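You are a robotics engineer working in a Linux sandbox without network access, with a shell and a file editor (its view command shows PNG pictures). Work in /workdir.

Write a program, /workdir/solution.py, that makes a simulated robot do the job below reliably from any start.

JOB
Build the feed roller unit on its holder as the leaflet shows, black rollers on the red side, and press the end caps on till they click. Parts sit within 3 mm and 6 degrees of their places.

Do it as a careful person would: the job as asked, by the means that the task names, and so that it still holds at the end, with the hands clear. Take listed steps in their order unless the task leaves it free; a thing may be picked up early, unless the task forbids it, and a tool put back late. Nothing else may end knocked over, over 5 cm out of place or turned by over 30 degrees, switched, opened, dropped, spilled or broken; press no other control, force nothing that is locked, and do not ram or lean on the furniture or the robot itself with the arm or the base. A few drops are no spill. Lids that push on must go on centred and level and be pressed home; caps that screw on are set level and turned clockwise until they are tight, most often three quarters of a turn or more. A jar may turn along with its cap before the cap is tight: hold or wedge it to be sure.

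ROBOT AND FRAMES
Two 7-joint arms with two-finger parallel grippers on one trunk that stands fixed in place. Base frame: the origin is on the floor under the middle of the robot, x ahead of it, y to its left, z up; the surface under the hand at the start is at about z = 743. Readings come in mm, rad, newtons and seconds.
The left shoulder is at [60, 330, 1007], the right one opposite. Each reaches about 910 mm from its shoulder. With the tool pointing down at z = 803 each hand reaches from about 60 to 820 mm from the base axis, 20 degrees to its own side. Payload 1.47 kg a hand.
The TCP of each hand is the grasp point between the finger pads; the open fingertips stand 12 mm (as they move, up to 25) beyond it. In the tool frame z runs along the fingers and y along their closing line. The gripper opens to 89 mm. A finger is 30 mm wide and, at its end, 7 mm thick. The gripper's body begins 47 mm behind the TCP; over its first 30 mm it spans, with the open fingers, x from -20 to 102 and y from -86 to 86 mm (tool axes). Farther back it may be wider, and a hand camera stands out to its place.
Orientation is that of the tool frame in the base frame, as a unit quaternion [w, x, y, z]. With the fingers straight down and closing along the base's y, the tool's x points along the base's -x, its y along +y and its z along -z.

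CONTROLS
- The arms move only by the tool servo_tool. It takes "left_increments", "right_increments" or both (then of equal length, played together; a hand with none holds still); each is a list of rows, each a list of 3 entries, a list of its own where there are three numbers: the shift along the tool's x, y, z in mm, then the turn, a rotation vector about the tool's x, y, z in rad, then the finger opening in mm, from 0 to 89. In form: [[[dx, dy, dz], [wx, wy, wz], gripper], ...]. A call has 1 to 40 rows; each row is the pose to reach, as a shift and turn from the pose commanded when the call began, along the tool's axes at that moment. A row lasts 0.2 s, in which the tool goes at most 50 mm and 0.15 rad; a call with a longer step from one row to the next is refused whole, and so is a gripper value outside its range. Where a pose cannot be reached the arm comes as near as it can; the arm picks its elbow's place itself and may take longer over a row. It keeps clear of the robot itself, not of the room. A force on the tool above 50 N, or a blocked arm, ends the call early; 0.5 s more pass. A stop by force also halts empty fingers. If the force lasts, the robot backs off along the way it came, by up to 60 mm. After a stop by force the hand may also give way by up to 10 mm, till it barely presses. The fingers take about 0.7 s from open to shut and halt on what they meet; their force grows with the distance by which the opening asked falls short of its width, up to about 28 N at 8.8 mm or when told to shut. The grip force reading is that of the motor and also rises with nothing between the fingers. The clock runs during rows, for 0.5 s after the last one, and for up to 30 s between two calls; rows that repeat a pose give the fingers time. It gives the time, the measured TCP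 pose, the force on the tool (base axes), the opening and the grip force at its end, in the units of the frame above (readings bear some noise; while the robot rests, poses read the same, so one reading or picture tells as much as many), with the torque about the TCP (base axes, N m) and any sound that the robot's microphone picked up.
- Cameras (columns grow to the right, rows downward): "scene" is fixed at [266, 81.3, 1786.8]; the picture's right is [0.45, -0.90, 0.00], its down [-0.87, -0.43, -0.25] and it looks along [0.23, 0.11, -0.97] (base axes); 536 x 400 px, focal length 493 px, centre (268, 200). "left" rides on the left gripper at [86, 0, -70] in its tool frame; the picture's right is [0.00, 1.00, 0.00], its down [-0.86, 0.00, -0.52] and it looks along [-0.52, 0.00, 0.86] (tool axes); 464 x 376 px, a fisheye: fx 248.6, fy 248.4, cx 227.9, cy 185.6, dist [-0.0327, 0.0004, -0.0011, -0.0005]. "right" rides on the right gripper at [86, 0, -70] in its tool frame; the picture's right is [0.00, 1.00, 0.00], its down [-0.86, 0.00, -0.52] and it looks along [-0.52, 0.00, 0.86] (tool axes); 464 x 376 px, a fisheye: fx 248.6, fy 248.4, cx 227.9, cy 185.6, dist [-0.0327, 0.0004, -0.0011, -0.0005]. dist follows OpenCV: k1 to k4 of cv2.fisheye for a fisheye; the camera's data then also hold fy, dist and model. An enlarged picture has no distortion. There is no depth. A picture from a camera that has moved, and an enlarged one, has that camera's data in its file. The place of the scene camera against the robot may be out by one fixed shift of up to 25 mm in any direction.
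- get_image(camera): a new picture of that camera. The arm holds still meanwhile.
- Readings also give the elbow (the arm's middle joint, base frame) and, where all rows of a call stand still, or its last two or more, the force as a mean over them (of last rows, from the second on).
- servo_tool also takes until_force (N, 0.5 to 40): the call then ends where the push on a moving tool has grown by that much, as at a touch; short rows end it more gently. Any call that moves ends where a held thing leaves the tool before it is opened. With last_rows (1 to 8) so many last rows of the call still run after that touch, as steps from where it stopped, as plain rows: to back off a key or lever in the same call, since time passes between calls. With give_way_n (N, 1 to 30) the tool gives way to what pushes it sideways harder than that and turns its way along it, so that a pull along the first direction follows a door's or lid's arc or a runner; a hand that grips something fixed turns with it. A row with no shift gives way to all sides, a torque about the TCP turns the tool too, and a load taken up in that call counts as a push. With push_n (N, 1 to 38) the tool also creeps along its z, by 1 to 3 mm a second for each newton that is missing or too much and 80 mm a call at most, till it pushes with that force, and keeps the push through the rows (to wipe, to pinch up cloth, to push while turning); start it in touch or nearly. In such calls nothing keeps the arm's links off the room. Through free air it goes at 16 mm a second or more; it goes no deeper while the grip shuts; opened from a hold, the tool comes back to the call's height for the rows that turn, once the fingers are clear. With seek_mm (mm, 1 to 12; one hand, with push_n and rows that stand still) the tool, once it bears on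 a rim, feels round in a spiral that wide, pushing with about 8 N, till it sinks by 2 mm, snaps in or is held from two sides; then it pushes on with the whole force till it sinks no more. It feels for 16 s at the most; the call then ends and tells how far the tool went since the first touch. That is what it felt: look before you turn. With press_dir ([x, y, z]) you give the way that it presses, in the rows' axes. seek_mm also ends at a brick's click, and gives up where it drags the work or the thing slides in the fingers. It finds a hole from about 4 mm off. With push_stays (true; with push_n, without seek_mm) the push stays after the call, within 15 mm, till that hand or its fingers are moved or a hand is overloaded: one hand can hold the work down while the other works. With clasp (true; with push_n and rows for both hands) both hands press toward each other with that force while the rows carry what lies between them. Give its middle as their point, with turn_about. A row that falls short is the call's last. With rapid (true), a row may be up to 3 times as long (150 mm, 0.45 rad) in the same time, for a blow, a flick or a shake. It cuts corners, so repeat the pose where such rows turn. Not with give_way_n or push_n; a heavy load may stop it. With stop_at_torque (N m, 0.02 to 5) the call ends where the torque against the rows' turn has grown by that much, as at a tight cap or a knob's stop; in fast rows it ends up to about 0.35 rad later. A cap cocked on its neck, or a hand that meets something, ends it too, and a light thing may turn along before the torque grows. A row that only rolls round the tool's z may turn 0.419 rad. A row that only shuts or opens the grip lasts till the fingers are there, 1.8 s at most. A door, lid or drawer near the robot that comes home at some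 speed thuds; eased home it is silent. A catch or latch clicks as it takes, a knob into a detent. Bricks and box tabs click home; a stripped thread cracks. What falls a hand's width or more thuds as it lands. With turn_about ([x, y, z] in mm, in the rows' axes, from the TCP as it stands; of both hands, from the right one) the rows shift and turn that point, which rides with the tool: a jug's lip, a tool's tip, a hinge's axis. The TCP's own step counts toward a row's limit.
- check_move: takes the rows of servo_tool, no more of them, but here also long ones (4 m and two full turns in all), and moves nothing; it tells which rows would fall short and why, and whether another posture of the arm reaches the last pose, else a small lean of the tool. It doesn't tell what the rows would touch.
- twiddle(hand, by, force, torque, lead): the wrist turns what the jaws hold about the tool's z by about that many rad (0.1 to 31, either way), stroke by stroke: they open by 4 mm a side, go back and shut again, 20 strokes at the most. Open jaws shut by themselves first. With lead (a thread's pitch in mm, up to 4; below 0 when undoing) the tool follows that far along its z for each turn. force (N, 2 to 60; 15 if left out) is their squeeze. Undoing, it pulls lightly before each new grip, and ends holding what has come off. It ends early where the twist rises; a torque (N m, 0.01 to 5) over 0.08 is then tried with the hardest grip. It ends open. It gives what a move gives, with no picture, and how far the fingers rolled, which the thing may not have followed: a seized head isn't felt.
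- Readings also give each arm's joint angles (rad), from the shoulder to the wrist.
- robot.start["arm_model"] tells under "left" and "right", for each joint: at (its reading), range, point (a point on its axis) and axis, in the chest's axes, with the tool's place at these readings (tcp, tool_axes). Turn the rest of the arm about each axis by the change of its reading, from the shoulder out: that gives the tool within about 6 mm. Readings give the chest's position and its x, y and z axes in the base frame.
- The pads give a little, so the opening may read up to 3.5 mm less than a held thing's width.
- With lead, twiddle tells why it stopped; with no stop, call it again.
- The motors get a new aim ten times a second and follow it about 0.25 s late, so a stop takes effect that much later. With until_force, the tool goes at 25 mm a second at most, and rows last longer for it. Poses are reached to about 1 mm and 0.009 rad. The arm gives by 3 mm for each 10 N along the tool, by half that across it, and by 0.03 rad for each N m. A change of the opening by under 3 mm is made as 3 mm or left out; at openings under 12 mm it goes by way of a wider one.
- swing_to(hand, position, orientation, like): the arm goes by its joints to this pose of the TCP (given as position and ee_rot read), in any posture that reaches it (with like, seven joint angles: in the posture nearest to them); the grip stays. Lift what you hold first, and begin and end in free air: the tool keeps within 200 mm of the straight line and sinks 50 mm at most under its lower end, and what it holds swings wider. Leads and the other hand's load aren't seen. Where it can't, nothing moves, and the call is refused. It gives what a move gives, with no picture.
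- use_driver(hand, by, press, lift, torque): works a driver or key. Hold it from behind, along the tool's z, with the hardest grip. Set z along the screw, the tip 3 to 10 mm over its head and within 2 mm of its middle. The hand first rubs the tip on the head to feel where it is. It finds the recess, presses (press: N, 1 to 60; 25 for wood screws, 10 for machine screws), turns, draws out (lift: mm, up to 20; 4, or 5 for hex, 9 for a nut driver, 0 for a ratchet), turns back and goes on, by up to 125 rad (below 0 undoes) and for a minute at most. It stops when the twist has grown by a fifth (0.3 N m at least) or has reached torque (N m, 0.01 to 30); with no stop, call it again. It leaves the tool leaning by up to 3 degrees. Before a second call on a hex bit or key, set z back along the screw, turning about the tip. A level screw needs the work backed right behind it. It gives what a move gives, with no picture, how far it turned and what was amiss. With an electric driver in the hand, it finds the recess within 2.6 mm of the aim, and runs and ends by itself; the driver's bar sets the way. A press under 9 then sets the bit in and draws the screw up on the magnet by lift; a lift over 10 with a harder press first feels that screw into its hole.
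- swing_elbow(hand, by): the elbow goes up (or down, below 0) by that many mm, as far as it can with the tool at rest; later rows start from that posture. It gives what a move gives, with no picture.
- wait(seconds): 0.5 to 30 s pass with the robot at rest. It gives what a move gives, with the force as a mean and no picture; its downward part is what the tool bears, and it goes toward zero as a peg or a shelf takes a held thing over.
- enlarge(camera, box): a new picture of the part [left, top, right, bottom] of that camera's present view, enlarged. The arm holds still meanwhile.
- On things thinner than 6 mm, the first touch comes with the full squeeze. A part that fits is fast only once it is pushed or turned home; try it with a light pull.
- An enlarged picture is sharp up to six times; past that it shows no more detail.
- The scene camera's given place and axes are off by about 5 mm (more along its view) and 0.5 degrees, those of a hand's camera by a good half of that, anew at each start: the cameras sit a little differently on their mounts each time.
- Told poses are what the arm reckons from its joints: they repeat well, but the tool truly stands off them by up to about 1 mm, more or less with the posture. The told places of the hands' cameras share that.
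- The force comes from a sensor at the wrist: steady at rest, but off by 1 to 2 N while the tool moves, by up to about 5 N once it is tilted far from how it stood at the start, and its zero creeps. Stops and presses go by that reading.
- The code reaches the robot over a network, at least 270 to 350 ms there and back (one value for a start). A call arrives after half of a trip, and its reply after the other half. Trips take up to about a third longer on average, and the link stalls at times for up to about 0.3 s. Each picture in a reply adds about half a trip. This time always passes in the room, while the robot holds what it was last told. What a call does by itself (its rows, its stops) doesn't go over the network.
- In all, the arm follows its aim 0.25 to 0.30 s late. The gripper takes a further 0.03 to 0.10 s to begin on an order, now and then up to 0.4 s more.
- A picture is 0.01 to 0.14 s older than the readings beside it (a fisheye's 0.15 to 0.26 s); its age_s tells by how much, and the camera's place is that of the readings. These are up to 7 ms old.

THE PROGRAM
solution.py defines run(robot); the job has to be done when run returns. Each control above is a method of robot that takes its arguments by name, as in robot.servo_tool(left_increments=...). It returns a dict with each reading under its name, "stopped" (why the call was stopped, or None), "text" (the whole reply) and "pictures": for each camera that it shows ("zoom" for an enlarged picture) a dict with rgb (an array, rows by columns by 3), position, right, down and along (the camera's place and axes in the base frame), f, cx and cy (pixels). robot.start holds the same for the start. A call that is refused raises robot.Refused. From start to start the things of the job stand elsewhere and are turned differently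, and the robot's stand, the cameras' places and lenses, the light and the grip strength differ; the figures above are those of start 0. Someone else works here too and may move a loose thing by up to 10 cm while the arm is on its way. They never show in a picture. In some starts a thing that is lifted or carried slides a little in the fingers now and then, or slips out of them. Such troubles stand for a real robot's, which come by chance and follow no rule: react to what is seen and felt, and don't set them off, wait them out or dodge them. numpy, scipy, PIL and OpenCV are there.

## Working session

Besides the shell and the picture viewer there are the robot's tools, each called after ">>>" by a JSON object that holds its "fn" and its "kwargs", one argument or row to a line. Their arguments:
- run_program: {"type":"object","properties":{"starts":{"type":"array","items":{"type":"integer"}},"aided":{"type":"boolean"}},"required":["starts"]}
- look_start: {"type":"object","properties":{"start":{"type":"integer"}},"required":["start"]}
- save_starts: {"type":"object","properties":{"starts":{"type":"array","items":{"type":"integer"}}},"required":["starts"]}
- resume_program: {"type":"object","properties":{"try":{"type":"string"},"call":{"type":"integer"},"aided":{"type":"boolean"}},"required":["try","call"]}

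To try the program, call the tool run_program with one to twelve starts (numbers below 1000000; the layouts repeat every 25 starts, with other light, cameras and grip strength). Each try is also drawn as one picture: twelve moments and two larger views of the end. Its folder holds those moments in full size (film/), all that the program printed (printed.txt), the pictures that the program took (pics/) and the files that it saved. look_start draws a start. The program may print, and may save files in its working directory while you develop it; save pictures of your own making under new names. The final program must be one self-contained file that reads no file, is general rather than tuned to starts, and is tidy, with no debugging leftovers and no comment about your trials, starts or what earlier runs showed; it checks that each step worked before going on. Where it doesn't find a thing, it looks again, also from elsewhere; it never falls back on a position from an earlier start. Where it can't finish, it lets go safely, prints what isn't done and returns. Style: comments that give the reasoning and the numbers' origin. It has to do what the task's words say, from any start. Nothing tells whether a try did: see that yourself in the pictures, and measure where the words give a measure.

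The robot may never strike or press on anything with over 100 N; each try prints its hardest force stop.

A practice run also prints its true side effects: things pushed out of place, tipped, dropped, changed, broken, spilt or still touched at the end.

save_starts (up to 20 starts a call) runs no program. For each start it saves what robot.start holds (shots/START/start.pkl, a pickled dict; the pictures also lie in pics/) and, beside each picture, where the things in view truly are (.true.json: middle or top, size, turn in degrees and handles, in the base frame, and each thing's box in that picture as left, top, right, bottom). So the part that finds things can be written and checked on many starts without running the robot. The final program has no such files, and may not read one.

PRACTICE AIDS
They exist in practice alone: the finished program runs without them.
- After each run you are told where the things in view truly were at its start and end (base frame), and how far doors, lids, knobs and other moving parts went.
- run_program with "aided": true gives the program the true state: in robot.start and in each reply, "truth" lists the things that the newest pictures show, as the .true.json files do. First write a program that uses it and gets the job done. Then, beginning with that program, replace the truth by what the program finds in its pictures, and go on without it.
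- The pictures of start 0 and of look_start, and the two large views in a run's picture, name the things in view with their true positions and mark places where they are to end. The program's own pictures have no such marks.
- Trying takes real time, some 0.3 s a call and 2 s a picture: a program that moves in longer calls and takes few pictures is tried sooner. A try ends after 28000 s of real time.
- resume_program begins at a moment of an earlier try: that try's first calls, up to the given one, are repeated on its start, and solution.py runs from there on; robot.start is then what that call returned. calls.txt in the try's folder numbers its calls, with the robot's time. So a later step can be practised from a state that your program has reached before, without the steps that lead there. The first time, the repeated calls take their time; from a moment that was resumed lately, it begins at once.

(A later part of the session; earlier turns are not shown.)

```bash
cd /workdir && cat src/f_plan.py
```

```text
# --------------------------------------------------------------------------------------
# Planning
# --------------------------------------------------------------------------------------

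LEANS = np.radians([0, 7, 14, 21, 28, 35, 42])
MAT_GAP = 1.2  # the fingertips keep this far from the mat: a little more than the arm's error
AWKWARD = 7.0  # a plan that costs more is not worth it: the part is moved to a free spot first


class Hold:
    """How a part lies in the hand: its origin in the tool frame, and the lean at which it is upright."""

    def __init__(self, kind, origin, lean, cost=0.0):
        self.kind, self.origin, self.lean, self.cost = kind, origin, lean, cost
        self.pose = Pose(origin, tool_pose([0, 0, 0, 0, lean]).R.T)
        self.narrowest = self.width = kind.width

    def stance(self, point, azimuth, tilt=0.0):
        """The stance that has the part at a point, with its top tilted ahead by that much."""
        return stance_for(point, self.origin, azimuth, wrap(self.lean - tilt))

    def stances(self, pose, holder):
        """A plate or a lying part is held across its width; others from any side, square to the holder among them."""
        kind, tilt = self.kind, pose.tilt()
        if on_side(tilt):
            ends = [(pose.p, pose.R[:, 2])]
            if kind not in (CAP, SHAFT):  # the others are alike at both ends
                ends.append((pose([0, 0, kind.height]), -pose.R[:, 2]))
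            return [self.stance(foot, heading(side * axis), side * tilt) for foot, axis in ends for side in (1, -1)]
        count, axes = (2, pose.R) if kind is PLATE else (24, holder.R)
        return [self.stance(pose.p, heading(axes[:, 0]) + 2 * np.pi * i / count, tilt) for i in range(count)]

    def box(self):
        """The held part as one more box of the hand."""
        half = self.kind.length / 2
        corners = self.pose([(x, 0, z) for x in (-half, half) for z in (0, self.kind.height)])
        low, high = corners.min(0), corners.max(0)
        return np.array([low[0], high[0], 0, self.width / 2, low[2], high[2]])


class Pinch(Hold):
    """A hold just to move a fallen part as it lies: at any `skew` to its axis, and `offset` mm off its middle."""

    def __init__(self, kind, tilt, lean, skew, offset):
        self.narrowest = min(kind.width, kind.height)
        # The part's middle has to lie 2 mm inside the fingertips' edge.
        point = on_fingertips(self.narrowest, lean, axis_depth(kind, tilt) - 2 / np.cos(lean), offset, kind.is_rod)
        stance = stance_for(MAT_GAP * UP, point, skew, lean)
        self.pose = tool_pose(stance).inverse() * kind.resting(np.zeros(3), tilt)
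        self.kind, self.origin, self.lean, self.skew = kind, self.pose.p, lean, skew
        end_on = abs(self.pose.R[1, 2])
        across = np.sqrt(max(1 - end_on ** 2, 0))
        self.width = kind.width * across + kind.height * end_on
        self.cost = 5 + hold_cost(lean, offset, kind.is_rod) + 5 * across * end_on

    def stances(self, pose, holder):
        return [self.stance(pose.p, heading(pose.R[:, 1]) - np.pi / 2 + self.skew)]


def on_fingertips(opening, lean, rise, offset, is_long):
    """A point of the tool frame, level with the fingertips' lower corner and `offset` mm off their middle.

    A leaning fingertip's edge slopes, so the point moves toward that corner till the edge is at most `rise` above it.
    """
    side, covered = np.copysign(1, lean), rise / max(abs(np.tan(lean)), 1e-3)
    along = min(15, covered) + offset if is_long else min(15 + offset, covered)
    return [-15 * side, 0, finger_length(opening)] + side * along * tool_pose([0, 0, 0, 0, lean]).R[0]


def hold_cost(lean, offset, is_long):
    """Costs count in units of 10 degrees of lean."""
    return abs(np.degrees(lean)) / 10 + abs(offset) / (20 if is_long else 6)


def grasp(kind, lean, offset):
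    """The hold on an upright part that stands `offset` mm off the fingers' middle."""
    if kind.is_rod:
        point = np.array([offset, 0, finger_length(kind.width) - 12])
    else:
        point = on_fingertips(kind.width, lean, kind.height / 4, offset, kind is PLATE)
    up = tool_pose([0, 0, 0, 0, lean]).R[2]
    return Hold(kind, point - GRIP_HEIGHT[kind] * up, lean, hold_cost(lean, offset, kind is PLATE))


def axis_depth(kind, tilt):
    """How far the fingertips can reach below a fallen part's middle."""
    return (kind.width if on_side(tilt) else kind.height) / 2 - MAT_GAP


def turning_holds(kind, tilt):
    """Holds on a fallen part from which the hand can tilt it a quarter turn toward upright.

    Between leans of -33 and 57 degrees the camera and the hand's back clear the mat by 16 mm. A rod lifts
    the hand higher, and is turned toward the camera, which must see its foot.
    """
    found = []
    for lean in np.radians([45, 57, 33] if kind.is_rod else [57, -33]):
        # The part's middle lies only 2 to 5 mm inside the fingertips' edge, so that it has not far
        # to drop when, after the turn, their other corner meets the mat.
        depth, slope = axis_depth(kind, tilt), abs(np.sin(lean))
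        along = min((depth - 2 * np.cos(lean)) / slope, 15)
        inside = min((depth - along * slope) / np.cos(lean), 5)
        point = np.array([np.copysign(15 - along, -lean), 0, finger_length(kind.width) - inside])
        upright = wrap(lean - np.copysign(tilt, lean))
        axis = tool_pose([0, 0, 0, 0, upright]).R[2]
        height, cost = (GRIP_HEIGHT[kind], 10.0) if kind.is_rod else (kind.height / 2, 0.0)
        found.append(Hold(kind, point - height * axis, upright, cost))
    return found


def relay_holds(thing):
    """Ways to take a thing for a move on the mat, by the tilt that it has when it is set down."""
    kind, leans = thing.kind, np.r_[LEANS, -LEANS[1:5]]
    # By the very edge of the fingers, a part can be taken even from right beside the holder.
    offsets = (0, -20, 20, -40, 40) if kind is PLATE else (0, -6, 6, -9, 9, -12, 12)
    tilt, skews = round(thing.pose.tilt() * 2 / np.pi) * np.pi / 2, np.radians(np.arange(0, 360, 15))
    if not tilt:
        return {tilt: [grasp(kind, lean, offset) for lean in leans for offset in offsets]}
    if kind.is_rod:
        offsets, skews = np.linspace(-1, 1, 7) * (kind.height / 2 - 15), (0, np.pi)
    pinches = [Pinch(kind, tilt, lean, skew, offset) for lean in leans for skew in skews for offset in offsets]
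    return {tilt: pinches} if kind.is_rod else {tilt - np.pi / 2: turning_holds(kind, tilt), tilt: pinches}


class Option:
    """One way to take a part or to leave it. `fall` is how far it slides by itself once let go."""

    def __init__(self, cost, stance=None, opening=None, fall=0.0):
        self.cost, self.stance, self.opening, self.fall = cost, stance, opening, fall


def cheapest(options):
    return min(options, key=lambda option: option.cost, default=Option(np.inf))


def by_cost(options):
    return sorted(options, key=lambda option: option.cost)


class Plan:
    def __init__(self, arm, thing, hold, take, leave):
        self.arm, self.thing, self.hold, self.take, self.leave = arm, thing, hold, take, leave
        self.cost = hold.cost + take.cost + leave.cost


def strain(arm, stance):
    """The cost of a stance that is twisted, far out, cramped against the shoulder, or bent up at the wrist."""
    twist, slack = abs(wrap(stance[3] - arm.outward(stance))), arm.slack(stance)
    return ((twist / 2.2) ** 4 + max(50 - slack, 0) / 25 + (500 - slack) / 600 + max(slack - CRAMPED, 0) / 15
            + 5 * max(-arm.bend(stance), 0))


def sighting_stance(arm, stance, seat):
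    """Above the seat and aside, so that the camera sees past the held part to where it is to go."""
    above = raised(stance, seat.travel + (90 if seat.kind is PILLAR else 30))  # the rollers would hide a pillar
    if not seat.kind.is_rod:
        ahead, aside, _ = turn_z(stance[3]).T
        above[:3] += 35 * np.copysign(1, aside @ (arm.shoulder - stance[:3])) * aside - 40 * ahead
    return above


class Scene:
    """What stands where, and how a hand gets about between it."""

    def __init__(self):
        self.table = 743.0  # as told, to some 10 mm, until the holder has been measured
        self.holder = None
        self.fixed = []  # the holder, the leaflet and what is built
        self.loose = []
        self.failed = []

    def stock(self, kind):
        return sorted((thing for thing in self.loose if thing.kind is kind), key=lambda thing: -thing.support)

    def is_on_bench(self, point):
        """Rules out the next bench's parts and the holder's bolts, which look like spacers."""
        x, y, _ = np.abs(self.holder.local(point))
        return x < 510 and y < 360 and not (x < 97 and y < 12)

    def is_ours(self, thing, picture):
        """Rules out also the leaflet's drawings, a rod's rims and what is built."""
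        if not self.is_on_bench(thing.pose.p) or np.all(np.abs(self.holder.local(thing.pose.p)[:2]) < [75, 40]):
            return False
        top = thing.pose([0, 0, thing.kind.height])
        sight = unit(picture.eye.p - top) if picture else UP
        screens = [other.bulk() for other in self.fixed if other.kind is not HOLDER]
        screens += [other.bulk() for other in self.loose if other.kind.is_rod and thing.kind is STEEL]
        return all((np.linalg.norm(np.cross(b[:, :3] - top, sight), axis=1) - b[:, 3]).min() > 7 for b in screens)

    def hidden(self, points, eye):
        """Which of these points lie behind the holder or a rack."""
        along = points[:, None] + unit(eye - points)[:, None] * np.arange(2, 90, 2)[:, None]
        blocks = [thing for thing in self.fixed + self.loose if thing.kind in (HOLDER, RACK)]
        sizes = [np.array([b.kind.length / 2, b.kind.width / 2, b.kind.height]) for b in blocks]
        return np.any([(np.abs(b.pose.local(along)) < size).all(2).any(1) for b, size in zip(blocks, sizes)], 0)

    def note(self, seen):
        same = [t for t in self.stock(seen.kind) if np.linalg.norm(t.pose.p - seen.pose.p) < 0.7 * t.kind.width]
        if not same:
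            self.loose.append(seen)
        elif seen.support > same[0].support:
            same[0].pose, same[0].support = seen.pose, seen.support

    def grudge(self, stance):
        """The extra cost of a stance that has failed before, so that a new try differs from the last."""
        return sum(2.0 for other in self.failed if np.linalg.norm(other[:3] - stance[:3]) < 2.5
                   and np.abs(wrap(other[3:] - stance[3:])).max() < 0.1)

    def obstacles(self, without=None):
        return np.vstack([np.zeros((0, 4))] + [t.bulk() for t in self.fixed + self.loose if t is not without])

    def room(self, thing):
        """The gap between a thing and the others, as seen from above."""
        bulk = thing.bulk()
        return (cKDTree(self.obstacles(thing)[:, :2]).query(bulk[:, :2])[0] - bulk[:, 3]).min()

    @staticmethod
    def clearance(arm, stance, boxes, obstacles):
        """The least gap between the obstacles and the hand's boxes or the forearm (65 mm in radius)."""
        if not len(obstacles):
            return np.inf
        wrist = arm.wrist(stance)
        back, offsets = unit(arm.shoulder - wrist), obstacles[:, :3] - wrist
        along = np.clip(offsets @ back, 0, 200)
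        gaps = np.linalg.norm(offsets - along[:, None] * back, axis=1) - 65
        near = np.linalg.norm(obstacles[:, :2] - stance[:2], axis=1) < 260
        points = tool_pose(stance).local(obstacles[near, :3])[:, None]
        points[..., 1] = np.abs(points[..., 1])
        outside = np.maximum(np.maximum(boxes[:, 0::2] - points, points - boxes[:, 1::2]), 0)
        gaps[near] = np.minimum(gaps[near], np.linalg.norm(outside, axis=2).min(1, initial=np.inf))
        return (gaps - obstacles[:, 3]).min()

    def clears_mat(self, stance):
        """Whether the hand behind the fingers stays 8 mm over the mat, or over the fingertips that meet it first."""
        boxes, up = hand_boxes(16, 16), tool_pose(stance).R[2]
        lows = stance[2] + np.minimum(boxes[:, 0::2] * up, boxes[:, 1::2] * up).sum(1)
        return lows[2:].min() > min(self.table, lows[0]) + 8

    def at_mat(self, arm, hold, pose, obstacles):
        """The best way for a hand to get at a part with that pose on the mat or in its rack."""
        options, width, lift = [], hold.width, 60 if hold.kind.is_rod else 30
        for stance in hold.stances(pose, self.holder):
            if self.clears_mat(stance) and arm.reaches(stance, 6) and arm.reaches(raised(stance, lift), 4):
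                for play in (22, 10):
                    gap = self.clearance(arm, stance, hand_boxes(width, width + play), obstacles)
                    if gap > 0.8:
                        cost = strain(arm, stance) + self.grudge(stance) + 12 / min(gap, 20) - 0.6 + (22 - play) / 12
                        options.append(Option(cost, stance, width + play))
                    if gap > 20:
                        break
        return cheapest(options)

    def at_seat(self, arm, hold, seat, obstacles):
        """The best way to bring a part to its seat: as far down as the hand can follow it."""
        pose, width, options = seat.pose(arm.holder), hold.kind.width, []
        obstacles = obstacles[obstacles[:, 2] > pose.p[2] + 1]
        boxes = hand_boxes(width, width + 8)
        boxes[:5, 2] = max(width / 2, 11)  # a shaft that runs through the part clears the fingers' insides
        for stance in hold.stances(pose, self.holder):
            if not (arm.reaches(stance) and arm.reaches(raised(stance, seat.travel + 20), 10)
                    and arm.slack(sighting_stance(arm, stance, seat)) > 0):
                continue
            # Rods have to be led all the way; other parts till they are well on the shaft.
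            for fall in np.arange(0, 1 if hold.kind.is_rod else max(seat.travel - hold.kind.height - 12, 1), 4):
                gap = self.clearance(arm, raised(stance, fall), boxes, obstacles)
                if gap > 4:
                    cost = strain(arm, raised(stance, seat.travel)) + self.grudge(stance) + fall / 20 + 3 / min(gap, 8)
                    options.append(Option(cost, stance, width + 8, fall))
                    break
        return cheapest(options)

    def plan(self, arms, things, seat):
        """The cheapest way for one hand to bring one of these things to the seat."""
        best, everything, things = Option(np.inf), self.obstacles(), [thing for thing in things if not thing.propped]
        others = [self.obstacles(thing) for thing in things]
        offsets = (0, -6, 6) if seat.kind is PILLAR else (0,)
        ways = [grasp(seat.kind, lean, offset) for lean in LEANS for offset in offsets]
        # A rod hardly stands on its own, so a fallen one goes straight from the mat into its hole.
        for hold in by_cost(ways + turning_holds(seat.kind, np.pi / 2) if seat.kind.is_rod else ways):
            for arm in arms:
                if things and hold.cost + 0.5 < best.cost:
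                    take, thing = min(((self.at_mat(arm, hold, t.pose, o), t) for t, o in zip(things, others)),
                                      key=lambda pair: pair[0].cost)
                    if hold.cost + take.cost < best.cost:
                        best = cheapest([best, Plan(arm, thing, hold, take, self.at_seat(arm, hold, seat, everything))])
        return best

    def awkward(self, arms, seats):
        """Rehearses the build and gives the things that no hand could fetch well when their turn comes."""
        trial, things = copy(self), []
        for seat in seats:
            stock = [thing for thing in trial.loose if thing.kind is seat.kind]
            if stock:
                plan = trial.plan(arms, stock, seat)
                used = plan.thing if np.isfinite(plan.cost) else stock[0]
                things += [used] * int(plan.cost > AWKWARD and not seat.kind.is_rod)
                trial.loose = [thing for thing in trial.loose if thing is not used]
            trial.fixed = trial.fixed + [Thing(seat.kind, seat.pose(self.holder))]
        return things

    def free_spots(self, kind, tilt=0.0):
        """Some poses on the mat with room around them, those that both arms reach well first.

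        They keep 80 mm from the table's front edge, in case the part rolls.
        """
        obstacles, spots = cKDTree(self.obstacles()[:, :2]), []
        for x in np.arange(-300, 301, 20):
            for y in np.arange(-100, 181, 20):
                for quarter in range(4 if on_side(tilt) else 1):
                    pose = self.holder * kind.resting([x, y, -HOLDER_HEIGHT], tilt, quarter * np.pi / 2)
                    room = obstacles.query(pose(kind.bulk[:, :3])[:, :2])[0].min()
                    if room > 25:
                        spots.append((np.hypot(pose.p[0] - 500, pose.p[1]) - 5 * min(room, 60), pose))
        return [pose for _, pose in sorted(spots, key=lambda spot: spot[0])][:400 if on_side(tilt) else 100:5]

    def plan_relay(self, arms, thing, seat):
        """A way to bring a thing to a free spot: when it has fallen over, or no one hand can take it to its seat."""
        best, kind, obstacles = Option(np.inf), thing.kind, self.obstacles(thing)
        for tilt, ways in relay_holds(thing).items():
            spots = self.free_spots(kind, tilt)
            if tilt:  # it has yet to be turned from there
                turners = [(arm, hold) for arm in arms for hold in turning_holds(kind, tilt)
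                           if not kind.is_rod or np.isfinite(self.at_seat(arm, hold, seat, obstacles).cost)]
                spots = [spot for spot in spots if any(self.at_mat(*t, spot, obstacles).cost < 2 for t in turners)]
            for hold in by_cost(ways):
                for arm in arms:
                    take = self.at_mat(arm, hold, thing.pose, obstacles) if hold.cost + 0.5 < best.cost else best
                    if hold.cost + take.cost < best.cost:
                        leaves = (self.at_mat(arm, hold, spot, obstacles) for spot in spots)
                        leave = next((option for option in leaves if option.cost < 2), Option(np.inf))
                        best = cheapest([best, Plan(arm, thing, hold, take, leave)])
        return best

    def route(self, arm, start, goal, boxes):
        """Up, across and down, as low as keeps 25 mm from everything."""
        obstacles, routes = self.obstacles(), []
        lowest = max(start[2], goal[2])
        for height in np.arange(lowest, max(self.table + 400, lowest + 1), 20):
            up, over = raised(start, height - start[2]), raised(goal, height - goal[2])
            gap = min(self.clearance(arm, s, boxes, obstacles) for s in arm.path([up, over], 20))
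            # Straight up from where a hand may stand is free, unless the arm's reach bends the way.
            for end, top in ((start, up), (goal, over)):
                bent = [s for s in arm.path([end, top], 20) if np.linalg.norm(s[:2] - end[:2]) > 3]
                gap = min([gap] + [3 * self.clearance(arm, s, boxes, obstacles) for s in bent])
            routes.append((gap, [up, over, goal]))
            if gap >= 25:
                break
        return max(routes, key=lambda route: route[0])[1]

    def low_route(self, arm, start, goal, boxes):
        """A route that climbs to a high goal late: a part that slips out from up there may bounce off the table."""
        halts = np.linspace(start, goal, 9)[1:]
        halts[:, 2], halts[:, 4] = start[2] + 20, start[4]
        up, over, _ = max((self.route(arm, start, halt, boxes) for halt in halts),
                          key=lambda leg: np.linalg.norm(leg[1][:2] - start[:2]) * (goal[2] - leg[1][2]))
        if over[2] > goal[2] - 30:
            return self.route(arm, start, goal, boxes)
        return [up, over] + self.route(arm, over, goal, boxes)
```

```bash
cd /workdir && cat src/g_look.py
```

```text
# --------------------------------------------------------------------------------------
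# Looking about
# --------------------------------------------------------------------------------------

CONFIRMED = 0.35  # in a close view a part's outline has over half support, and bare mat next to none


class Bench:
    """Keeps the scene up to date and moves the hands through it, one at a time."""

    def __init__(self, robot):
        self.cell = Cell(robot)
        self.arms = self.cell.arms
        self.scene = Scene()

    def park(self, arm):
        """Takes a hand beside the work, out of the other arm's way, and straightens a wound-up arm."""
        rest = np.array([430.0, 600.0 * arm.sign, self.scene.table + 280, 0.6 * arm.sign, 0.0])
        wound_up = arm.wound_up()
        if np.linalg.norm(arm.pose.p - rest[:3]) > 30:
            arm.move(*self.scene.route(arm, arm.stance, rest, arm.boxes()))
        if wound_up or arm.wound_up():
            print('UNWIND', arm.side, arm.reading('joint angles'))  # dev
            arm.unwind(rest)

    def travel(self, arm, goal, hold=None):
        for other in self.arms:
            if other is not arm or (arm.wound_up() and not hold):
                self.park(other)
        if hold:
            route = self.scene.low_route(arm, arm.stance, arm.unwound(goal), np.vstack([arm.boxes(), hold.box()]))
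        else:
            route = self.scene.route(arm, arm.stance, arm.unwound(goal), arm.boxes())
        if not arm.move(*route, settle=1):
            raise Trouble(f"the {arm.side} hand was stopped on its way ({self.cell.readings['stopped']})")

    def view(self, arm, point, height, azimuth, lean):
        """The stance that has the camera `height` above the table and the point well ahead of the fingers."""
        sight = tool_pose([0, 0, 0, azimuth, lean]).R @ unit(np.array([-0.42, 0, 1]))
        eye = point + sight * (self.scene.table + height - point[2]) / sight[2]
        return stance_for(eye, arm.told_mount.p, azimuth, lean)

    def look_down(self, point):
        """Brings the nearer hand's camera over a point, high enough to see 185 mm around it."""
        arm = min(self.arms, key=lambda a: np.linalg.norm(point - a.shoulder))
        eye = np.r_[point[:2], self.scene.table + 380]
        stances = [stance_for(eye, arm.told_mount.p, arm.outward(eye) - arm.sign * a, 0.25) for a in (0, 0.8, 1.6)]
        arm.opening = 89.0
        self.travel(arm, min(stances, key=lambda stance: strain(arm, stance)))
        return arm

    def holder_pictures(self):
        yield from (Picture(data) for data in self.cell.robot.start["pictures"].values())
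        for y in (0, 250, -250):
            yield self.look_down(np.array([520, y, self.scene.table])).snapshot()

    def find_holder(self):
        for picture in self.holder_pictures():
            pose, support = holder_in(picture, self.scene.table + HOLDER_HEIGHT)
            if support > 0.85:
                self.scene.holder = pose
                return
        raise Trouble("the holder was not found")

    def calibrate(self, arm):
        """Looks at the holder from six sides to learn the camera's true mount and the holder's true place."""
        holder, views = self.scene.holder, []
        for lift in (0, 50):
            for side, lean, height in ((-2, 0, 290), (-1.2, 0.6, 300), (0, 0, 290), (0, 0.7, 380), (1.2, 0.6, 300),
                                       (2, 0, 290)):
                stances = [self.view(arm, holder.p, height + lift, arm.outward(holder.p) + arm.sign * side, share * lean)
                           for share in (1, 0.75, 0.5)]
                self.travel(arm, next((s for s in stances if arm.slack(s) < CRAMPED), stances[-1]))
                picture = arm.zoom(holder(HOLDER_CORNERS), 20)
                pose, support = holder_in(picture, holder.p[2])
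                if support > 0.8:
                    views.append((picture, pose))
            if len(views) >= 5:
                arm.mount, arm.holder, miss = calibrate(*zip(*views))
                print('CAL', arm.side, len(views), arm.mount.p, arm.holder.p, round(miss, 2))  # dev
                if miss < 0.6:
                    self.scene.holder, self.scene.table = arm.holder, arm.holder.p[2] - HOLDER_HEIGHT
                    return
        raise Trouble(f"the {arm.side} camera's views of the holder do not agree")

    def scan(self, point, lost=None):
        """Notes what stands within some 140 mm of a point of the mat, and parts of the lost kind however they lie.

        Gives the camera's whole picture.
        """
        scene, arm = self.scene, self.look_down(point)
        whole, before = arm.snapshot(), list(scene.loose)
        tiles = [arm.zoom(point + scene.holder.R @ [x, y, 0], 115) for x in (-72, 72) for y in (-65, 65)]
        if lost:  # it may have pushed other things, so what was seen earlier counts for less
            for thing in before:
                thing.support *= 0.7
        for tile in tiles:
            for thing in detect(tile, ON_THE_MAT, tile.on_plane(tile.size / 2, scene.table * UP), 140):
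                if scene.is_ours(thing, tile):
                    scene.note(thing)
        if lost:
            known = [thing for thing in scene.loose if thing.kind is not lost or thing in before]
            self.find_strays(arm, tiles, lost, scene.fixed + known)
        return whole

    def examine(self, arm, kind, ends, known):
        """Takes a close look at a patch. Gives the part that it is, if any."""
        size, length = max(kind.length, kind.height), np.linalg.norm(ends[1] - ends[0])
        TAG[0] = 'stray ' + kind.name  # dev
        picture = arm.zoom(ends, max(size - length, kind.width / 2) + 14)
        thing = explain(picture, kind, ends, known)
        print('STRAY', kind.name, self.scene.holder.local(ends.mean(0)) + 26 * UP, [round(t.support, 2) for t in EXPLAINED]); SHOW(kind.shape, thing.pose, picture); REC[-1].update(ends=ends, known=[(t.kind.name, t.pose.p, t.pose.R) for t in known], support=thing.support)  # dev
        return thing if thing.support > 0.22 and self.scene.is_on_bench(thing.middle) else None

    def find_strays(self, arm, tiles, kind, known):
        """Examines each patch of a kind's colour that is new."""
        scene, spots, found = self.scene, [], []
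        patches = [ends for tile in tiles for ends in strays(tile, kind, known, scene.table)]
        # Of the overlapping tiles' views of a patch, the longest is the one that is not cut off.
        for ends in sorted(patches, key=lambda ends: -np.linalg.norm(ends[1] - ends[0])):
            if scene.is_on_bench(ends.mean(0)) and all(np.linalg.norm(ends.mean(0) - spot) > 10 for spot in spots):
                spots.append(ends.mean(0))
                found += filter(None, [self.examine(arm, kind, ends, known + found)])
        for thing in found:
            if kind is PLATE or not thing.stands:
                # Only from right above does a part that is propped up show where it is.
                long_way = thing.pose.R @ [kind.length, 0, kind.height] if kind is PLATE else thing.pose.R[:, 2] * kind.height
                spot = thing.middle - UP * (kind.width if on_side(thing.pose.tilt()) else kind.height) / 2
                thing = self.examine(self.look_down(spot), kind, spot + np.outer([-0.5, 0.5], long_way * [1, 1, 0]), known)
            if thing:
                scene.loose = [t for t in scene.loose if t in known or np.linalg.norm(t.middle - thing.middle) > kind.width]
                thing.propped = (kind is PLATE or (kind.is_rod and not thing.stands)) and scene.room(thing) < 5
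                scene.loose.append(thing)

    def places(self, shift=0.0):
        """Places for scans of the whole mat, which reaches 400 mm to each side of the holder and 260 before and behind."""
        return [self.scene.holder([x + shift, y + shift, -HOLDER_HEIGHT])
                for x, y in ((290, 130), (290, -130), (0, -130), (0, 130), (-290, 130), (-290, -130))]

    def find_rods(self):
        """Looks at each rack from the side, where a shaft's tip and a pillar's stand well apart."""
        for rack in self.scene.stock(RACK):
            across = rack.pose.R[:, 1]
            arm = self.look_down(rack.pose.p - 80 * np.copysign(1, across[0]) * across)
            TAG[0] = 'rack'  # dev
            picture = arm.zoom(rack.pose([0, 0, RACK.height]), 85)
            rack.pose, rack.support = locate(picture, RACK.shape, [rack.pose], SLIDE_AND_TURN, 20)
            SHOW(RACK.shape, rack.pose, picture); print('RACK', round(rack.support, 2))  # dev
            if rack.support < 0.5:
                self.scene.loose.remove(rack)
                continue
            for foot in rack.pose([(x, 0, RACK_FLOOR) for x in (-RACK_X, RACK_X)]):
                TAG[0] = 'rod'  # dev
                picture = arm.zoom([foot + PILLAR.height * UP, foot + SHAFT.height * UP], 22)
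                rod = max((Thing(kind, *locate(picture, kind.top_shape, [Pose(foot)], SLIDE, 8))
                           for kind in (SHAFT, PILLAR)), key=lambda thing: thing.support)
                print('ROD', rod.kind.name, rod.pose.p - foot, round(rod.support, 2)); SHOW(rod.kind.top_shape, rod.pose, picture)  # dev
                if rod.support > 0.5:  # the other rod's flanks alone give up to 0.43
                    self.scene.note(rod)

    def search(self, kind, count, near):
        """Looks till `count` parts of a kind are known: near a point, then all over the mat from two sets of places."""
        scene, places = self.scene, [np.r_[near[:2], self.scene.table]]
        for shift in (0, -50):
            places += sorted(self.places(shift), key=lambda place: np.linalg.norm(place - near))
        if kind.is_rod and len(scene.stock(kind)) < count:
            self.find_rods()
        for place in places:
            if len(scene.stock(kind)) < count:
                racks = scene.stock(RACK)
                self.scan(place, kind)
                if kind.is_rod and len(scene.stock(RACK)) > len(racks):
                    self.find_rods()

    def set_up(self):
        scene = self.scene = Scene()
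        self.find_holder()
        for arm in self.arms[::-1]:
            self.calibrate(arm)
        scene.fixed.append(Thing(HOLDER, scene.holder.moved(-HOLDER_HEIGHT * UP)))
        pictures = [self.scan(place) for place in self.places()]
        scene.fixed.append(Thing(LEAFLET, find_leaflet(pictures, scene.holder)))
        scene.loose = [thing for thing in scene.loose if scene.is_ours(thing, None)]
        for place in self.places(-50):
            if any(len(scene.stock(kind)) < kind.count for kind in ON_THE_MAT):
                self.scan(place)
        print('SURVEY', [(t.kind.name[:7], t.pose.p[:2].round().tolist(), round(t.support, 2)) for t in scene.loose])  # dev
        # What is seen more often than the kit has it is a chance match.
        scene.loose = [thing for kind in ON_THE_MAT for thing in scene.stock(kind)[:kind.count]]
        self.find_rods()
```

```bash
cd /workdir && cat src/h_job.py; cat dev/drop.py
```

```text
# --------------------------------------------------------------------------------------
# The job
# --------------------------------------------------------------------------------------

TOUCH = 5.0  # N: well over the force sensor's error while the tool moves
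# Where a part catches, it is tried this far ahead and aside; a hand camera is least sure of "ahead".
FEELERS = [(0, 0), (1.7, 0), (-1.7, 0), (0, 1.7), (0, -1.7), (3.4, 0), (-3.4, 0)]


def headroom(thing):
    """How far a hand has to rise from its grip on a part for its fingertips to be well over it."""
    return 25 + (thing.kind.height - GRIP_HEIGHT[thing.kind] if thing.stands else thing.kind.width)


class Job(Bench):
    def __init__(self, robot):
        super().__init__(robot)
        self.seats = leaflet_seats()  # those that are still to be filled
        self.carried = None  # the plan of the part that is in a hand
        self.latest = None  # the loose part that is being worked on

    def settle(self, arm, stance, goal):
        """Makes sure that the arm gets to a stance close by, on its way to a goal."""
        for _ in range(2):
            if not arm.is_at(arm.within_reach(stance)):
                arm.move(stance, settle=1)
        if not arm.is_at(arm.within_reach(stance)):
            self.scene.failed.append(goal)
            raise Trouble(f"the {arm.side} arm fell short")

    def reach(self, arm, stance, goal, hold=None):
        self.travel(arm, stance, hold)
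        self.settle(arm, stance, goal)

    def confirm(self, arm, thing):
        """Measures a loose part afresh from close by, unless it is hidden from there or seen at too flat an angle."""
        kind, self.latest = thing.kind, thing
        if thing.propped or (kind.is_rod and not thing.stands):
            return  # the look from right above has told more than an outline would
        outline = (kind.top_shape if thing.stands else kind.shape)(thing.pose.local(arm.eye.p))
        points = thing.pose(outline[:, :3])
        shown = ~self.scene.hidden(points, arm.eye.p)
        if shown.mean() < 0.2 or unit(arm.eye.p - points.mean(0))[2] < 0.55:
            return
        TAG[0] = 'pick ' + kind.name + ('' if thing.stands else ' fallen')  # dev
        picture = arm.zoom(points, 15)
        pose, support = locate(picture, lambda _eye: outline[shown], [thing.pose], SLIDE_AND_TURN, 8, slack=3)
        print('  look', pose.p, pose.p - thing.pose.p, round(support, 2)); SHOW(lambda _eye: outline[shown], pose, picture)  # dev
        if support > CONFIRMED:
            thing.pose, thing.support = pose, support
        elif thing.stands:  # the flanks of a lying part may mirror the mat too well to be seen
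            self.scene.loose.remove(thing)
            raise Trouble(f"the {kind.name} is not where it was")

    def take(self, plan):
        """Picks a part up. Someone may move it meanwhile, so the hand looks twice on its way down."""
        arm, thing, scene = plan.arm, plan.thing, self.scene
        kind, stance, above, planned = thing.kind, plan.take.stance, headroom(thing), thing.pose
        arm.opening = plan.take.opening
        for approach, height in ((self.reach, above + (40 if kind.is_rod else 100)), (self.settle, above)):
            approach(arm, raised(stance, height), stance)
            self.confirm(arm, thing)
            change, (*place, azimuth, lean) = thing.pose * planned.inverse(), plan.take.stance
            stance = np.r_[change(place), azimuth + heading(change.R[:, 0]), lean]
        arm.move(raised(stance, above - 5))
        arm.move(stance, step=4, settle=1, until_force=TOUCH)
        if arm.is_at(stance):
            arm.grip(0)
        scene.loose.remove(thing)
        if not arm.holds(plan.hold):
            scene.failed.append(stance)
            arm.grip(plan.take.opening)
            arm.rise(above)
            raise Trouble(f"the fingers did not get hold of the {kind.name}")
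        self.carried = plan
        if not thing.stands:
            arm.rise(80)  # room for the turn
        else:
            arm.rise(30 if kind.is_rod else 12, step=6)
        self.check_grip()

    def check_grip(self):
        if not self.carried.arm.holds(self.carried.hold):
            raise Slip(f"the {self.carried.thing.kind.name} slipped out of the fingers")

    def measure_hold(self):
        """Sees how the carried part really lies in the fingers. Tells whether that is about as it was thought to."""
        self.check_grip()
        arm, hold, tool = self.carried.arm, self.carried.hold, self.carried.arm.pose
        kind, guess = hold.kind, tool * hold.pose
        ahead, aside, up = guess.R.T
        # Between the pads a part can slide ahead or down, and swing about the point where they press.
        pivot = GRIP_HEIGHT[kind] * up
        swing = np.r_[np.cross(pivot, aside), aside]
        freedom = shifts(0.5, aside) + shifts(0.5 if kind.is_rod else 2, ahead, up) + [0.1 * swing]
        TAG[0] = 'held ' + kind.name  # dev
        picture = arm.zoom(guess([[0, 0, 0], [0, 0, min(kind.height, 30)]]), kind.length / 2 + 12)
        pose, support = locate(picture, kind.held_shape, [guess], freedom, 2, slack=4)
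        if support < 0.7:
            guesses = [guess.moved(-down * up).nudged(angle * swing)
                       for down in (0, 2.5, 5) for angle in np.linspace(-0.3, 0.3, 31 if kind.is_rod else 9)]
            pose, support = max((pose, support), locate(picture, kind.held_shape, guesses, freedom,
                                                        3 if kind.is_rod else 8, slack=3, tries=5), key=lambda r: r[1])
        print('  held', guess.local(pose.p), np.degrees(pose.R[:, 2] @ ahead).round(1), round(support, 2))  # dev
        SHOW(kind.held_shape, pose, picture); REC[-1]['guess'] = (guess.p, guess.R)  # dev
        if support < CONFIRMED:
            raise Trouble(f"the {kind.name} cannot be made out between the fingers")
        seen = tool.inverse() * pose
        self.carried.hold = Hold(kind, seen.p, np.arctan2(seen.R[0, 2], -seen.R[2, 2]))
        return np.linalg.norm(seen.p - hold.origin) < 3 and abs(self.carried.hold.lean - hold.lean) < 0.035

    def let_go(self, opening):
        self.carried.arm.grip(opening)
        self.carried = None

    def set_down(self, leave):
        """Puts the carried part on the mat."""
        plan, stance = self.carried, leave.stance
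        arm, kind, stood = plan.arm, plan.thing.kind, plan.thing.stands
        placed = Thing(kind, tool_pose(stance) * plan.hold.pose)
        self.reach(arm, raised(stance, 35), stance, plan.hold)
        if stood:
            with suppress(Trouble):
                self.measure_hold()
            stance = plan.hold.stance(placed.pose.p, stance[3])
        self.check_grip()
        # After a quarter turn, the fingertips come to the mat before the part does.
        tips = tool_pose(stance)([(x, 0, finger_length(plan.hold.narrowest)) for x in (-15, 15)])[:, 2].min()
        lowest = raised(stance, max(-1.5, self.scene.table + MAT_GAP - tips))
        arm.move(raised(lowest, 10))
        arm.move(lowest, step=2, until_force=TOUCH)
        self.let_go(leave.opening)
        self.latest = placed
        arm.rise(headroom(placed))
        if stood and not kind.is_rod:
            self.scene.loose.append(placed)
        else:  # it may have rolled or toppled
            self.find_again(placed)

    def find_again(self, thing):
        """Looks for a part that has got away. Tells whether all that are needed of its kind are now known."""
        needed = sum(seat.kind is thing.kind for seat in self.seats)
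        self.search(thing.kind, needed, thing.middle)
        return len(self.scene.stock(thing.kind)) >= needed

    def relay(self, thing):
        """Moves a part to a free spot, and tells whether a hand could."""
        if thing.stands:  # room may be tight, so it is first measured from right above
            self.confirm(self.look_down(thing.pose.p), thing)
        plan = self.scene.plan_relay(self.arms, thing, self.seats[0])
        print('RELAY', thing.kind.name, *([plan.arm.side, plan.hold.origin, plan.take.stance, plan.leave.stance] if np.isfinite(plan.cost) else []), round(plan.cost, 1))  # dev
        if np.isfinite(plan.cost):
            self.take(plan)
            self.set_down(plan.leave)
        return np.isfinite(plan.cost)

    def make_room(self):
        """Moves the parts that stand awkwardly, while nothing is built that would be in the hand's way."""
        for thing in self.scene.awkward(self.arms, self.seats):
            self.relay(thing)

    def stand_up(self):
        """Stands fallen parts up, but for rods. A cap on its head takes two quarter turns, and may topple again."""
        for _ in range(8):
            fallen = [thing for thing in self.scene.loose if not (thing.stands or thing.kind.is_rod)]
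            if not any(self.relay(thing) for thing in fallen):
                return

    def sight(self, arm, seat):
        """Where the seat is, and the mouth above it, as this arm has them in its present posture."""
        TAG[0] = 'holder'  # dev
        picture = arm.zoom(arm.holder(HOLDER_CORNERS), 5)
        holder, support = fit([picture], holder_shape, arm.holder, shifts(1, *np.eye(3)))
        print('  holder', holder.p - arm.holder.p, round(support, 2)); SHOW(holder_shape, holder, picture)  # dev
        if support < CONFIRMED:
            holder = arm.holder  # mostly hidden by now; it is bolted down
        end = seat.pose(holder).p
        if seat.kind.is_rod:
            return end, end + seat.travel * UP
        # A shaft has play in its hole, so its tip may stand a millimetre or two off.
        sways = []
        for x in [seat.x] if seat.x else [SHAFT_X, -SHAFT_X]:
            shaft = holder * Pose([x, 0, -HOLE_DEPTH])
            TAG[0] = 'tip'  # dev
            picture = arm.zoom(shaft([0, 0, SHAFT.height - 5]), 14)
            pose, support = locate(picture, SHAFT.top_shape, [shaft], SLIDE, 5, slack=3)
            print('  tip', pose.p - shaft.p, round(support, 2)); SHOW(SHAFT.top_shape, pose, picture)  # dev
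            if support > CONFIRMED:
                sways.append(pose.p - shaft.p)
        if not sways:
            raise Trouble("the shaft's tip is not to be seen")
        return end, end + seat.travel * UP + np.mean(sways, 0)

    def feel_down(self, goal, step, force, feelers):
        """Lowers the carried part; where it catches, lifts it a little and tries beside. Tells whether it got there."""
        arm = self.carried.arm
        for ahead, aside in feelers:
            target = goal + np.r_[turn_z(goal[3]) @ [ahead, aside, 0], 0, 0]
            if ahead or aside:
                arm.rise(3)
                arm.move(raised(target, arm.pose.p[2] - goal[2]))
            arm.move(target, step=step, until_force=force)
            self.check_grip()
            if arm.pose.p[2] < goal[2] + 2.5:
                return True
        return False

    def thread(self, seat, mouth, end, fall):
        """Brings the carried part onto its shaft or into its hole, and leads it down till `fall` is left."""
        arm = self.carried.arm
        arm.move(raised(mouth, arm.pose.p[2] - mouth[2]), raised(mouth, 6), settle=1)
        self.check_grip()
        arm.move(raised(mouth, 3), settle=1)
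        self.check_grip()
        # 13 mm takes a part past the shaft's thin tip and onto its full width.
        if not (arm.is_at(raised(mouth, 3))
                and self.feel_down(raised(mouth, -min(13, seat.travel - 3)), 1.5, TOUCH, FEELERS)):
            arm.rise(30, step=5)
            raise Trouble(f"the {seat.kind.name} does not go on")
        if seat.travel > 16:
            self.feel_down(raised(end, max(fall, 3)), 5, 2 * TOUCH, FEELERS[:5])
        if not fall:
            arm.move(raised(end, -1.5), step=1, until_force=TOUCH)
        print('  put left', round(arm.pose.p[2] - end[2], 1), 'planned', fall)  # dev

    def put(self, seat):
        """Puts the carried part on. Tells whether the fingers had it till the end."""
        plan, scene = self.carried, self.scene
        arm, leave = plan.arm, plan.leave
        for _ in range(4):
            self.reach(arm, sighting_stance(arm, leave.stance, seat), leave.stance, plan.hold)
            if self.measure_hold():
                break
            leave = scene.at_seat(arm, plan.hold, seat, scene.obstacles())
            if not np.isfinite(leave.cost):
                raise Trouble(f"the {seat.kind.name} has slid too far in the fingers")
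        scene.failed.append(leave.stance)
        end, mouth = (plan.hold.stance(point, leave.stance[3]) for point in self.sight(arm, seat))
        with suppress(Slip):  # from here on, a part that slips out may still end on its seat
            self.thread(seat, mouth, end, leave.fall)
        led = arm.holds(plan.hold)
        self.let_go(leave.opening)
        self.latest = None
        arm.rise(arm.holder.p[2] + TIP_Z + 45 - arm.pose.p[2])
        return led

    def height_off(self, arm, seat):
        """How far above its seat a part is, seen from the side; None if it is not on the way to it at all."""
        kind, home = seat.kind, seat.pose(arm.holder)
        arm.opening = 89.0
        for along in (0, np.copysign(60, seat.x)):
            eye = arm.holder([seat.x + along, 140, 255])
            stances = [stance_for(eye, arm.told_mount.p, heading(home.R[:, 0]) + a, 0) for a in (0, np.pi)]
            self.travel(arm, min(stances, key=lambda stance: strain(arm, stance)))
            for low in np.arange(0, seat.travel, 30):
                TAG[0] = 'inspect ' + seat.name[5:]  # dev
                picture = arm.zoom(home([[0, 0, low], [0, 0, low + 30]]) + kind.height * UP, kind.length / 2 + 12)
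                guesses = [home.moved(height * UP) for height in np.arange(low, low + 30, 3)]
                pose, support = locate(picture, kind.top_shape, guesses, SLIDE, 2.5, slack=2.5)
                # The part lies on the line of sight that fits; of that line, take the point over the seat.
                ray = pose([0, 0, kind.height]) - picture.eye.p
                top = picture.eye.p + ray * ((home.p - picture.eye.p)[:2] @ ray[:2]) / (ray[:2] @ ray[:2])
                print('  seated', home.local(top) - kind.height * UP, round(support, 2)); SHOW(kind.top_shape, pose, picture)  # dev
                if support > 0.42:
                    return top[2] - kind.height - home.p[2]
        return None

    def press_cap(self, seat):
        """Presses a cap with the shut fingertips, harder and harder, till it clicks."""
        scene, tip = self.scene, finger_length(0)
        obstacles = scene.obstacles(scene.fixed[-1])
        # A leaning hand presses with its lower corner.
        points = [Hold(CAP, np.array([-14 if lean else 0, 0, tip]) - CAP.height * tool_pose([0, 0, 0, 0, lean]).R[2],
                       lean, 2 * np.degrees(lean) / 10) for lean in LEANS[:4]]
        plan = cheapest(Plan(arm, None, hold, Option(0), scene.at_seat(arm, hold, seat, obstacles))
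                        for arm in self.arms for hold in points)
        if not np.isfinite(plan.cost):
            raise GiveUp("no hand can get over the cap")
        arm, home, clicks = plan.arm, plan.leave.stance, self.cell.clicks
        scene.failed.append(home)
        arm.opening = 0.0
        self.reach(arm, raised(home, 25), home)
        arm.move(raised(home, 7), settle=2)
        idle, mark = arm.reading("force"), arm.sent
        # The arm gives by 0.5 mm for each N, and sideways too, so each step aims at the cap's middle again.
        # Push fits take up to 35 N, and a call stops at 50.
        for _ in range(14):
            force = (arm.reading("force") - idle)[2]
            if self.cell.clicks > clicks or force > 41 or arm.pose.p[2] < home[2] - 4:
                break
            arm.move(raised(home, arm.pose.p[2] - home[2] - (3.5 if force < 30 else 2)), step=1.5)
        print('  press', arm.side, round(force, 1), arm.pose.p - home[:3], self.cell.clicks - clicks)  # dev
        arm.retrace(mark)
        arm.rise(20)

    def bring(self, seat):
        """Fetches a part and puts it on. Gives the arm that did it, and whether it led the part till the end."""
        scene, kind = self.scene, seat.kind
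        for moves in range(4):
            self.search(kind, 1, scene.holder.p)
            self.stand_up()
            stock = scene.stock(kind)
            if not stock:
                raise GiveUp(f"no {kind.name} is to be seen")
            plan = scene.plan(self.arms, stock, seat)
            possible = np.isfinite(plan.cost)
            if possible and (moves or kind.is_rod or plan.cost < AWKWARD + 3):
                break
            if moves == 3 or not any(self.relay(thing) for thing in ([plan.thing] if possible else stock)):
                break
        if not possible:
            # Perhaps it was seen wrongly, so it is forgotten and looked for anew.
            scene.loose, self.latest = [thing for thing in scene.loose if thing is not stock[0]], stock[0]
            raise Trouble(f"no hand can get at the {kind.name}")
        print('SEAT', seat.name, plan.arm.side, plan.take.stance, plan.leave.stance, plan.leave.fall, round(plan.cost, 1), 't', self.cell.readings['clock'])  # dev
        self.take(plan)
        return plan.arm, self.put(seat)

    def empty_hand(self):
        """Sets down what a hand still holds: on a free spot, or else where it came from."""
        plan, scene = self.carried, self.scene
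        for last_try in (False, False, True):
            if self.carried and plan.arm.holds(plan.hold):
                leave = cheapest(scene.at_mat(plan.arm, plan.hold, spot, scene.obstacles())
                                 for spot in scene.free_spots(plan.thing.kind))
                with suppress(Trouble):
                    self.set_down(plan.take if last_try or not np.isfinite(leave.cost) else leave)
        if self.carried:
            plan.thing.pose = plan.arm.pose * plan.hold.pose
            self.let_go(plan.take.opening)
            print('LOST', plan.thing.kind.name, plan.thing.pose.p - scene.table * UP); TAG[0] = 'lost'; plan.arm.snapshot()  # dev

    def persist(self, step, *arguments):
        """Does a step. After a trouble it empties the hand, finds the part again and starts anew."""
        for _ in range(7):
            try:
                return step(*arguments)
            except Trouble as trouble:
                print(f"Trying again, since {trouble}.")
                with suppress(Trouble):
                    self.empty_hand()
                    if self.latest:
                        self.find_again(self.latest)
        raise GiveUp("a step failed again and again")

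    def fill(self, seat):
        scene, part = self.scene, Thing(seat.kind, seat.pose(self.scene.holder))
        for _ in range(4):
            arm, led = self.persist(self.bring, seat)
            scene.fixed.append(part)
            height = self.persist(self.height_off, arm, seat)
            if height is not None:
                if height > 5.5:
                    raise GiveUp(f"the {seat.kind.name} sticks {height:.0f} mm above its seat")
                return
            print('UNSEEN', seat.name, led)  # dev
            if not self.persist(self.find_again, part):
                if not led:
                    raise GiveUp(f"the {seat.kind.name} slipped out and is nowhere to be seen")
                return  # it was felt going on and lies nowhere else, so it is only hard to see
            scene.fixed.remove(part)
        raise GiveUp(f"the {seat.kind.name} does not stay on")

    def build(self):
        self.persist(self.set_up)
        with suppress(GiveUp):  # a part that cannot be moved now gets another try in its turn
            self.persist(self.make_room)
        while self.seats:
            seat, clicks = self.seats[0], self.cell.clicks
            self.fill(seat)
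            if seat.kind is CAP:
                for _ in range(3):
                    if self.cell.clicks == clicks:
                        self.persist(self.press_cap, seat)
                if self.cell.clicks == clicks:
                    raise GiveUp("the cap does not click")
            self.seats.pop(0)


def run(robot):
    job = Job(robot)
    JOB.append(job)  # dev
    try:
        job.build()
        print("The feed roller unit is built, and both end caps clicked.")
    except GiveUp as reason:
        print(f"Stopped: {reason}. Not done: " + "; ".join(seat.name for seat in job.seats))
    for arm in job.arms:
        with suppress(Trouble):
            job.park(arm)

# ---- dev only: lets go of parts on their way, to practise the recovery
import sys
_travel=Bench.travel; _play=Arm.play; _DROP=dict(now=False,done=set(),rng=None)
def _chance(kind): return {SHAFT:0.5,PILLAR:0.6,PLATE:0.6,CAP:0.5,STEEL:0.25,BRASS:0.4}.get(kind,0.3)
def _drop_travel(self,arm,goal,hold=None):
    if hold and sys._getframe(2).f_code.co_name=='put' and len(self.seats) not in _DROP['done']:
        _DROP['rng']=_DROP['rng'] or np.random.default_rng(int(self.scene.table*1e4))
        _DROP['done'].add(len(self.seats)); _DROP['now']=_DROP['rng'].random()<_chance(hold.kind)
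    return _travel(self,arm,goal,hold)
def _drop_play(self,rows,**o):
    if _DROP['now'] and self.opening==0:
        _DROP['now']=False; rows=list(rows); k=int(_DROP['rng'].integers(2,len(rows)))
        _play(self,rows[:k]); self.opening=float(self.reading('width'))+12; _play(self,rows[k:k+2])
        print('DROP',JOB[0].carried.thing.kind.name,JOB[0].scene.holder.local((self.pose*JOB[0].carried.hold.pose).p)+26*UP)
        self.grip(0); self.cell.readings['stopped']='drop'; return False
    return _play(self,rows,**o)
Bench.travel=_drop_travel; Arm.play=_drop_play
```

```bash
cd /workdir && python3 dev/stats.py 016 -q 2>&1 | head -60; grep -n -A40 "DROP pillar" runs/016_start11/log.txt | cut -c1-170 | head -90
```

```text
start10 short stee look [ 441.79 -108.71 741.17] [-0.48 -0.71 0. ] 0.45
start10 black roll put left 2.5 planned 0.0
start10 pillar held [-2.98 -1.02 -0.05] -0.3 0.78
start10 pillar held [ 0.91 -0.09 -0.1 ] -3.0 0.86
start11 pillar held [-25.84 0.45 0.04] 16.9 0.69
start11 pillar seated [-2.75 0.09 -0.26] 0.15
start11 pillar seated [-2.5 1.14 0.39] 0.15
start13 shaft put left 2.5 planned 0
start13 pillar held [-1.97 -0.15 -3.66] -4.7 0.82
start14 end cap look [472.06 -51.22 746.16] [-7.07 -3.23 0. ] 0.24
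477:DROP pillar [ 54.42   0.28 128.74]
478-    . 494 servo r 2 {} [673.7 -91.8 965.1] F [-0.9 -0.5  0. ] w 0.0 22.6 q [ 0.04  0.79  0.62  1.01 -0.43  1.46 -0.76] 
479-Trying again, since the right hand was stopped on its way (drop).
480-    . 495 servo r 2 {} [673.7 -91.8 965.1] F [-0.8 -0.5  0. ] w 34.1 0.0 q [ 0.04  0.79  0.62  1.01 -0.43  1.46 -0.76] 
481-LOST pillar [671.94 -97.58 128.84]
482-    . 497 servo r 17 {} [ 495.3 -331.6 1035.6] F [-0.6 -0.7 -0.1] w 88.9 0.1 q [-0.55 -0.39  0.48  2.25  0.23  0.99 -0.17] 
483-RACK 0.96
484-ROD shaft [-2.5   5.21  0.  ] 0.16
485-ROD shaft [-6.45  7.45  0.  ] 0.09
486-    . 501 servo r 10 {} [ 430.6 -600.6 1026. ] F [-0.6 -0.5 -0.3] w 88.9 0.1 q [-0.87 -0.07  0.23  1.95  0.02  1.26 -0.04] 
487-    . 502 servo l 16 {} [ 602.2  127.8 1036.1] F [-0.2 -0.7  0.3] w 88.9 0.1 q [-0.07  0.16  0.46  1.74 -0.09  1.    0.07] 
488-RACK 1.0
489-ROD pillar [0.41 0.01 0.  ] 0.79
490-ROD pillar [8.67 5.79 0.  ] 0.1
491-    . 506 servo l 15 {} [ 430.5  600.9 1026.1] F [ 0.  -0.2 -0.2] w 88.9 0.0 q [-0.54 -0.06 -0.09  1.94 -0.01  1.27 -0.03] 
492-    . 507 servo r 16 {} [ 611.4 -121.  1036.1] F [-0.3 -0.6 -0.1] w 88.9 0.0 q [-0.31  0.25  0.76  1.68 -0.21  1.04  0.14] 
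493-STRAY pillar [-155.48  -58.9    34.  ] [0.0, 0.0]
494-STRAY pillar [221.69 -20.33  34.  ] [0.02, 0.01]
495-    . 515 servo r 8 {} [ 471.9 -144.  1036.2] F [-0.5 -0.6 -0.1] w 88.9 0.0 q [-0.38 -0.38  0.7   2.2   0.32  1.   -0.25] 
496-STRAY pillar [ 49.11 262.01   0.  ] [0.0, 0.0]
497-STRAY pillar [170.15  23.29   0.  ] [0.0, 0.04]
498-STRAY pillar [-170.72   -6.16    0.  ] [0.0, 0.0]
499-STRAY pillar [ 91.04 268.07   0.  ] [0.03, 0.11]
500-STRAY pillar [ 74.76 -55.34   0.  ] [0.18]
501-    . 526 servo r 10 {} [ 718.8 -196.2 1035.9] F [-0.6 -0.4 -0.3] w 88.9 0.0 q [-0.24  0.58  0.65  1.24 -0.39  1.19  0.2 ] 
502-STRAY pillar [77.36 59.63  0.  ] [0.14]
503-STRAY pillar [-168.39  -34.26   34.  ] [0.02, 0.03]
504-STRAY pillar [-214.1   -36.62   34.  ] [0.02, 0.08]
505-    . 535 servo r 15 {} [ 428.7 -599.5 1025.6] F [-0.7 -0.6 -0.1] w 88.9 0.1 q [-0.87 -0.08  0.23  1.96  0.02  1.26 -0.04] 
506-    . 536 servo l 14 {} [ 544.  184. 1037.] F [-0.1 -0.7  0.4] w 88.9 0.1 q [-0.16 -0.11  0.43  2.03  0.06  0.96 -0.05] 
507-STRAY pillar [211.27  20.26   0.  ] [0.0, 0.01]
508-STRAY pillar [492.07 313.29   0.  ] [0.0, 0.0]
509-STRAY pillar [225.74 -17.18  34.  ] [0.02, 0.0]
510-STRAY pillar [347.73 321.68   0.  ] [0.01, 0.0]
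511-    . 546 servo l 10 {} [ 760.4  127.  1037.4] F [ 0.  -0.9  0.4] w 88.9 0.1 q [ 0.16  0.9   0.36  0.61 -0.3   1.41  0.09] 
512-STRAY pillar [225.84 -22.39  34.  ] [0.02, 0.0]
513-    . 553 servo l 17 {} [ 430.4  600.5 1025.6] F [ 0.  -0.1 -0.2] w 88.9 0.0 q [-0.58 -0.07 -0.05  1.95 -0.    1.26 -0.03] 
514-    . 554 servo r 10 {} [ 394.1 -386.3 1036.7] F [-0.4 -0.6 -0.1] w 88.9 0.2 q [-0.66 -0.75  0.37  2.5   0.33  1.13 -0.28] 
515-STRAY pillar [-197.03  293.14    0.  ] [0.03, 0.0]
516-STRAY pillar [-261.97  296.72    0.  ] [0.0, 0.0]
517-STRAY pillar [-502.87  308.55    0.  ] [0.0, 0.0]
```

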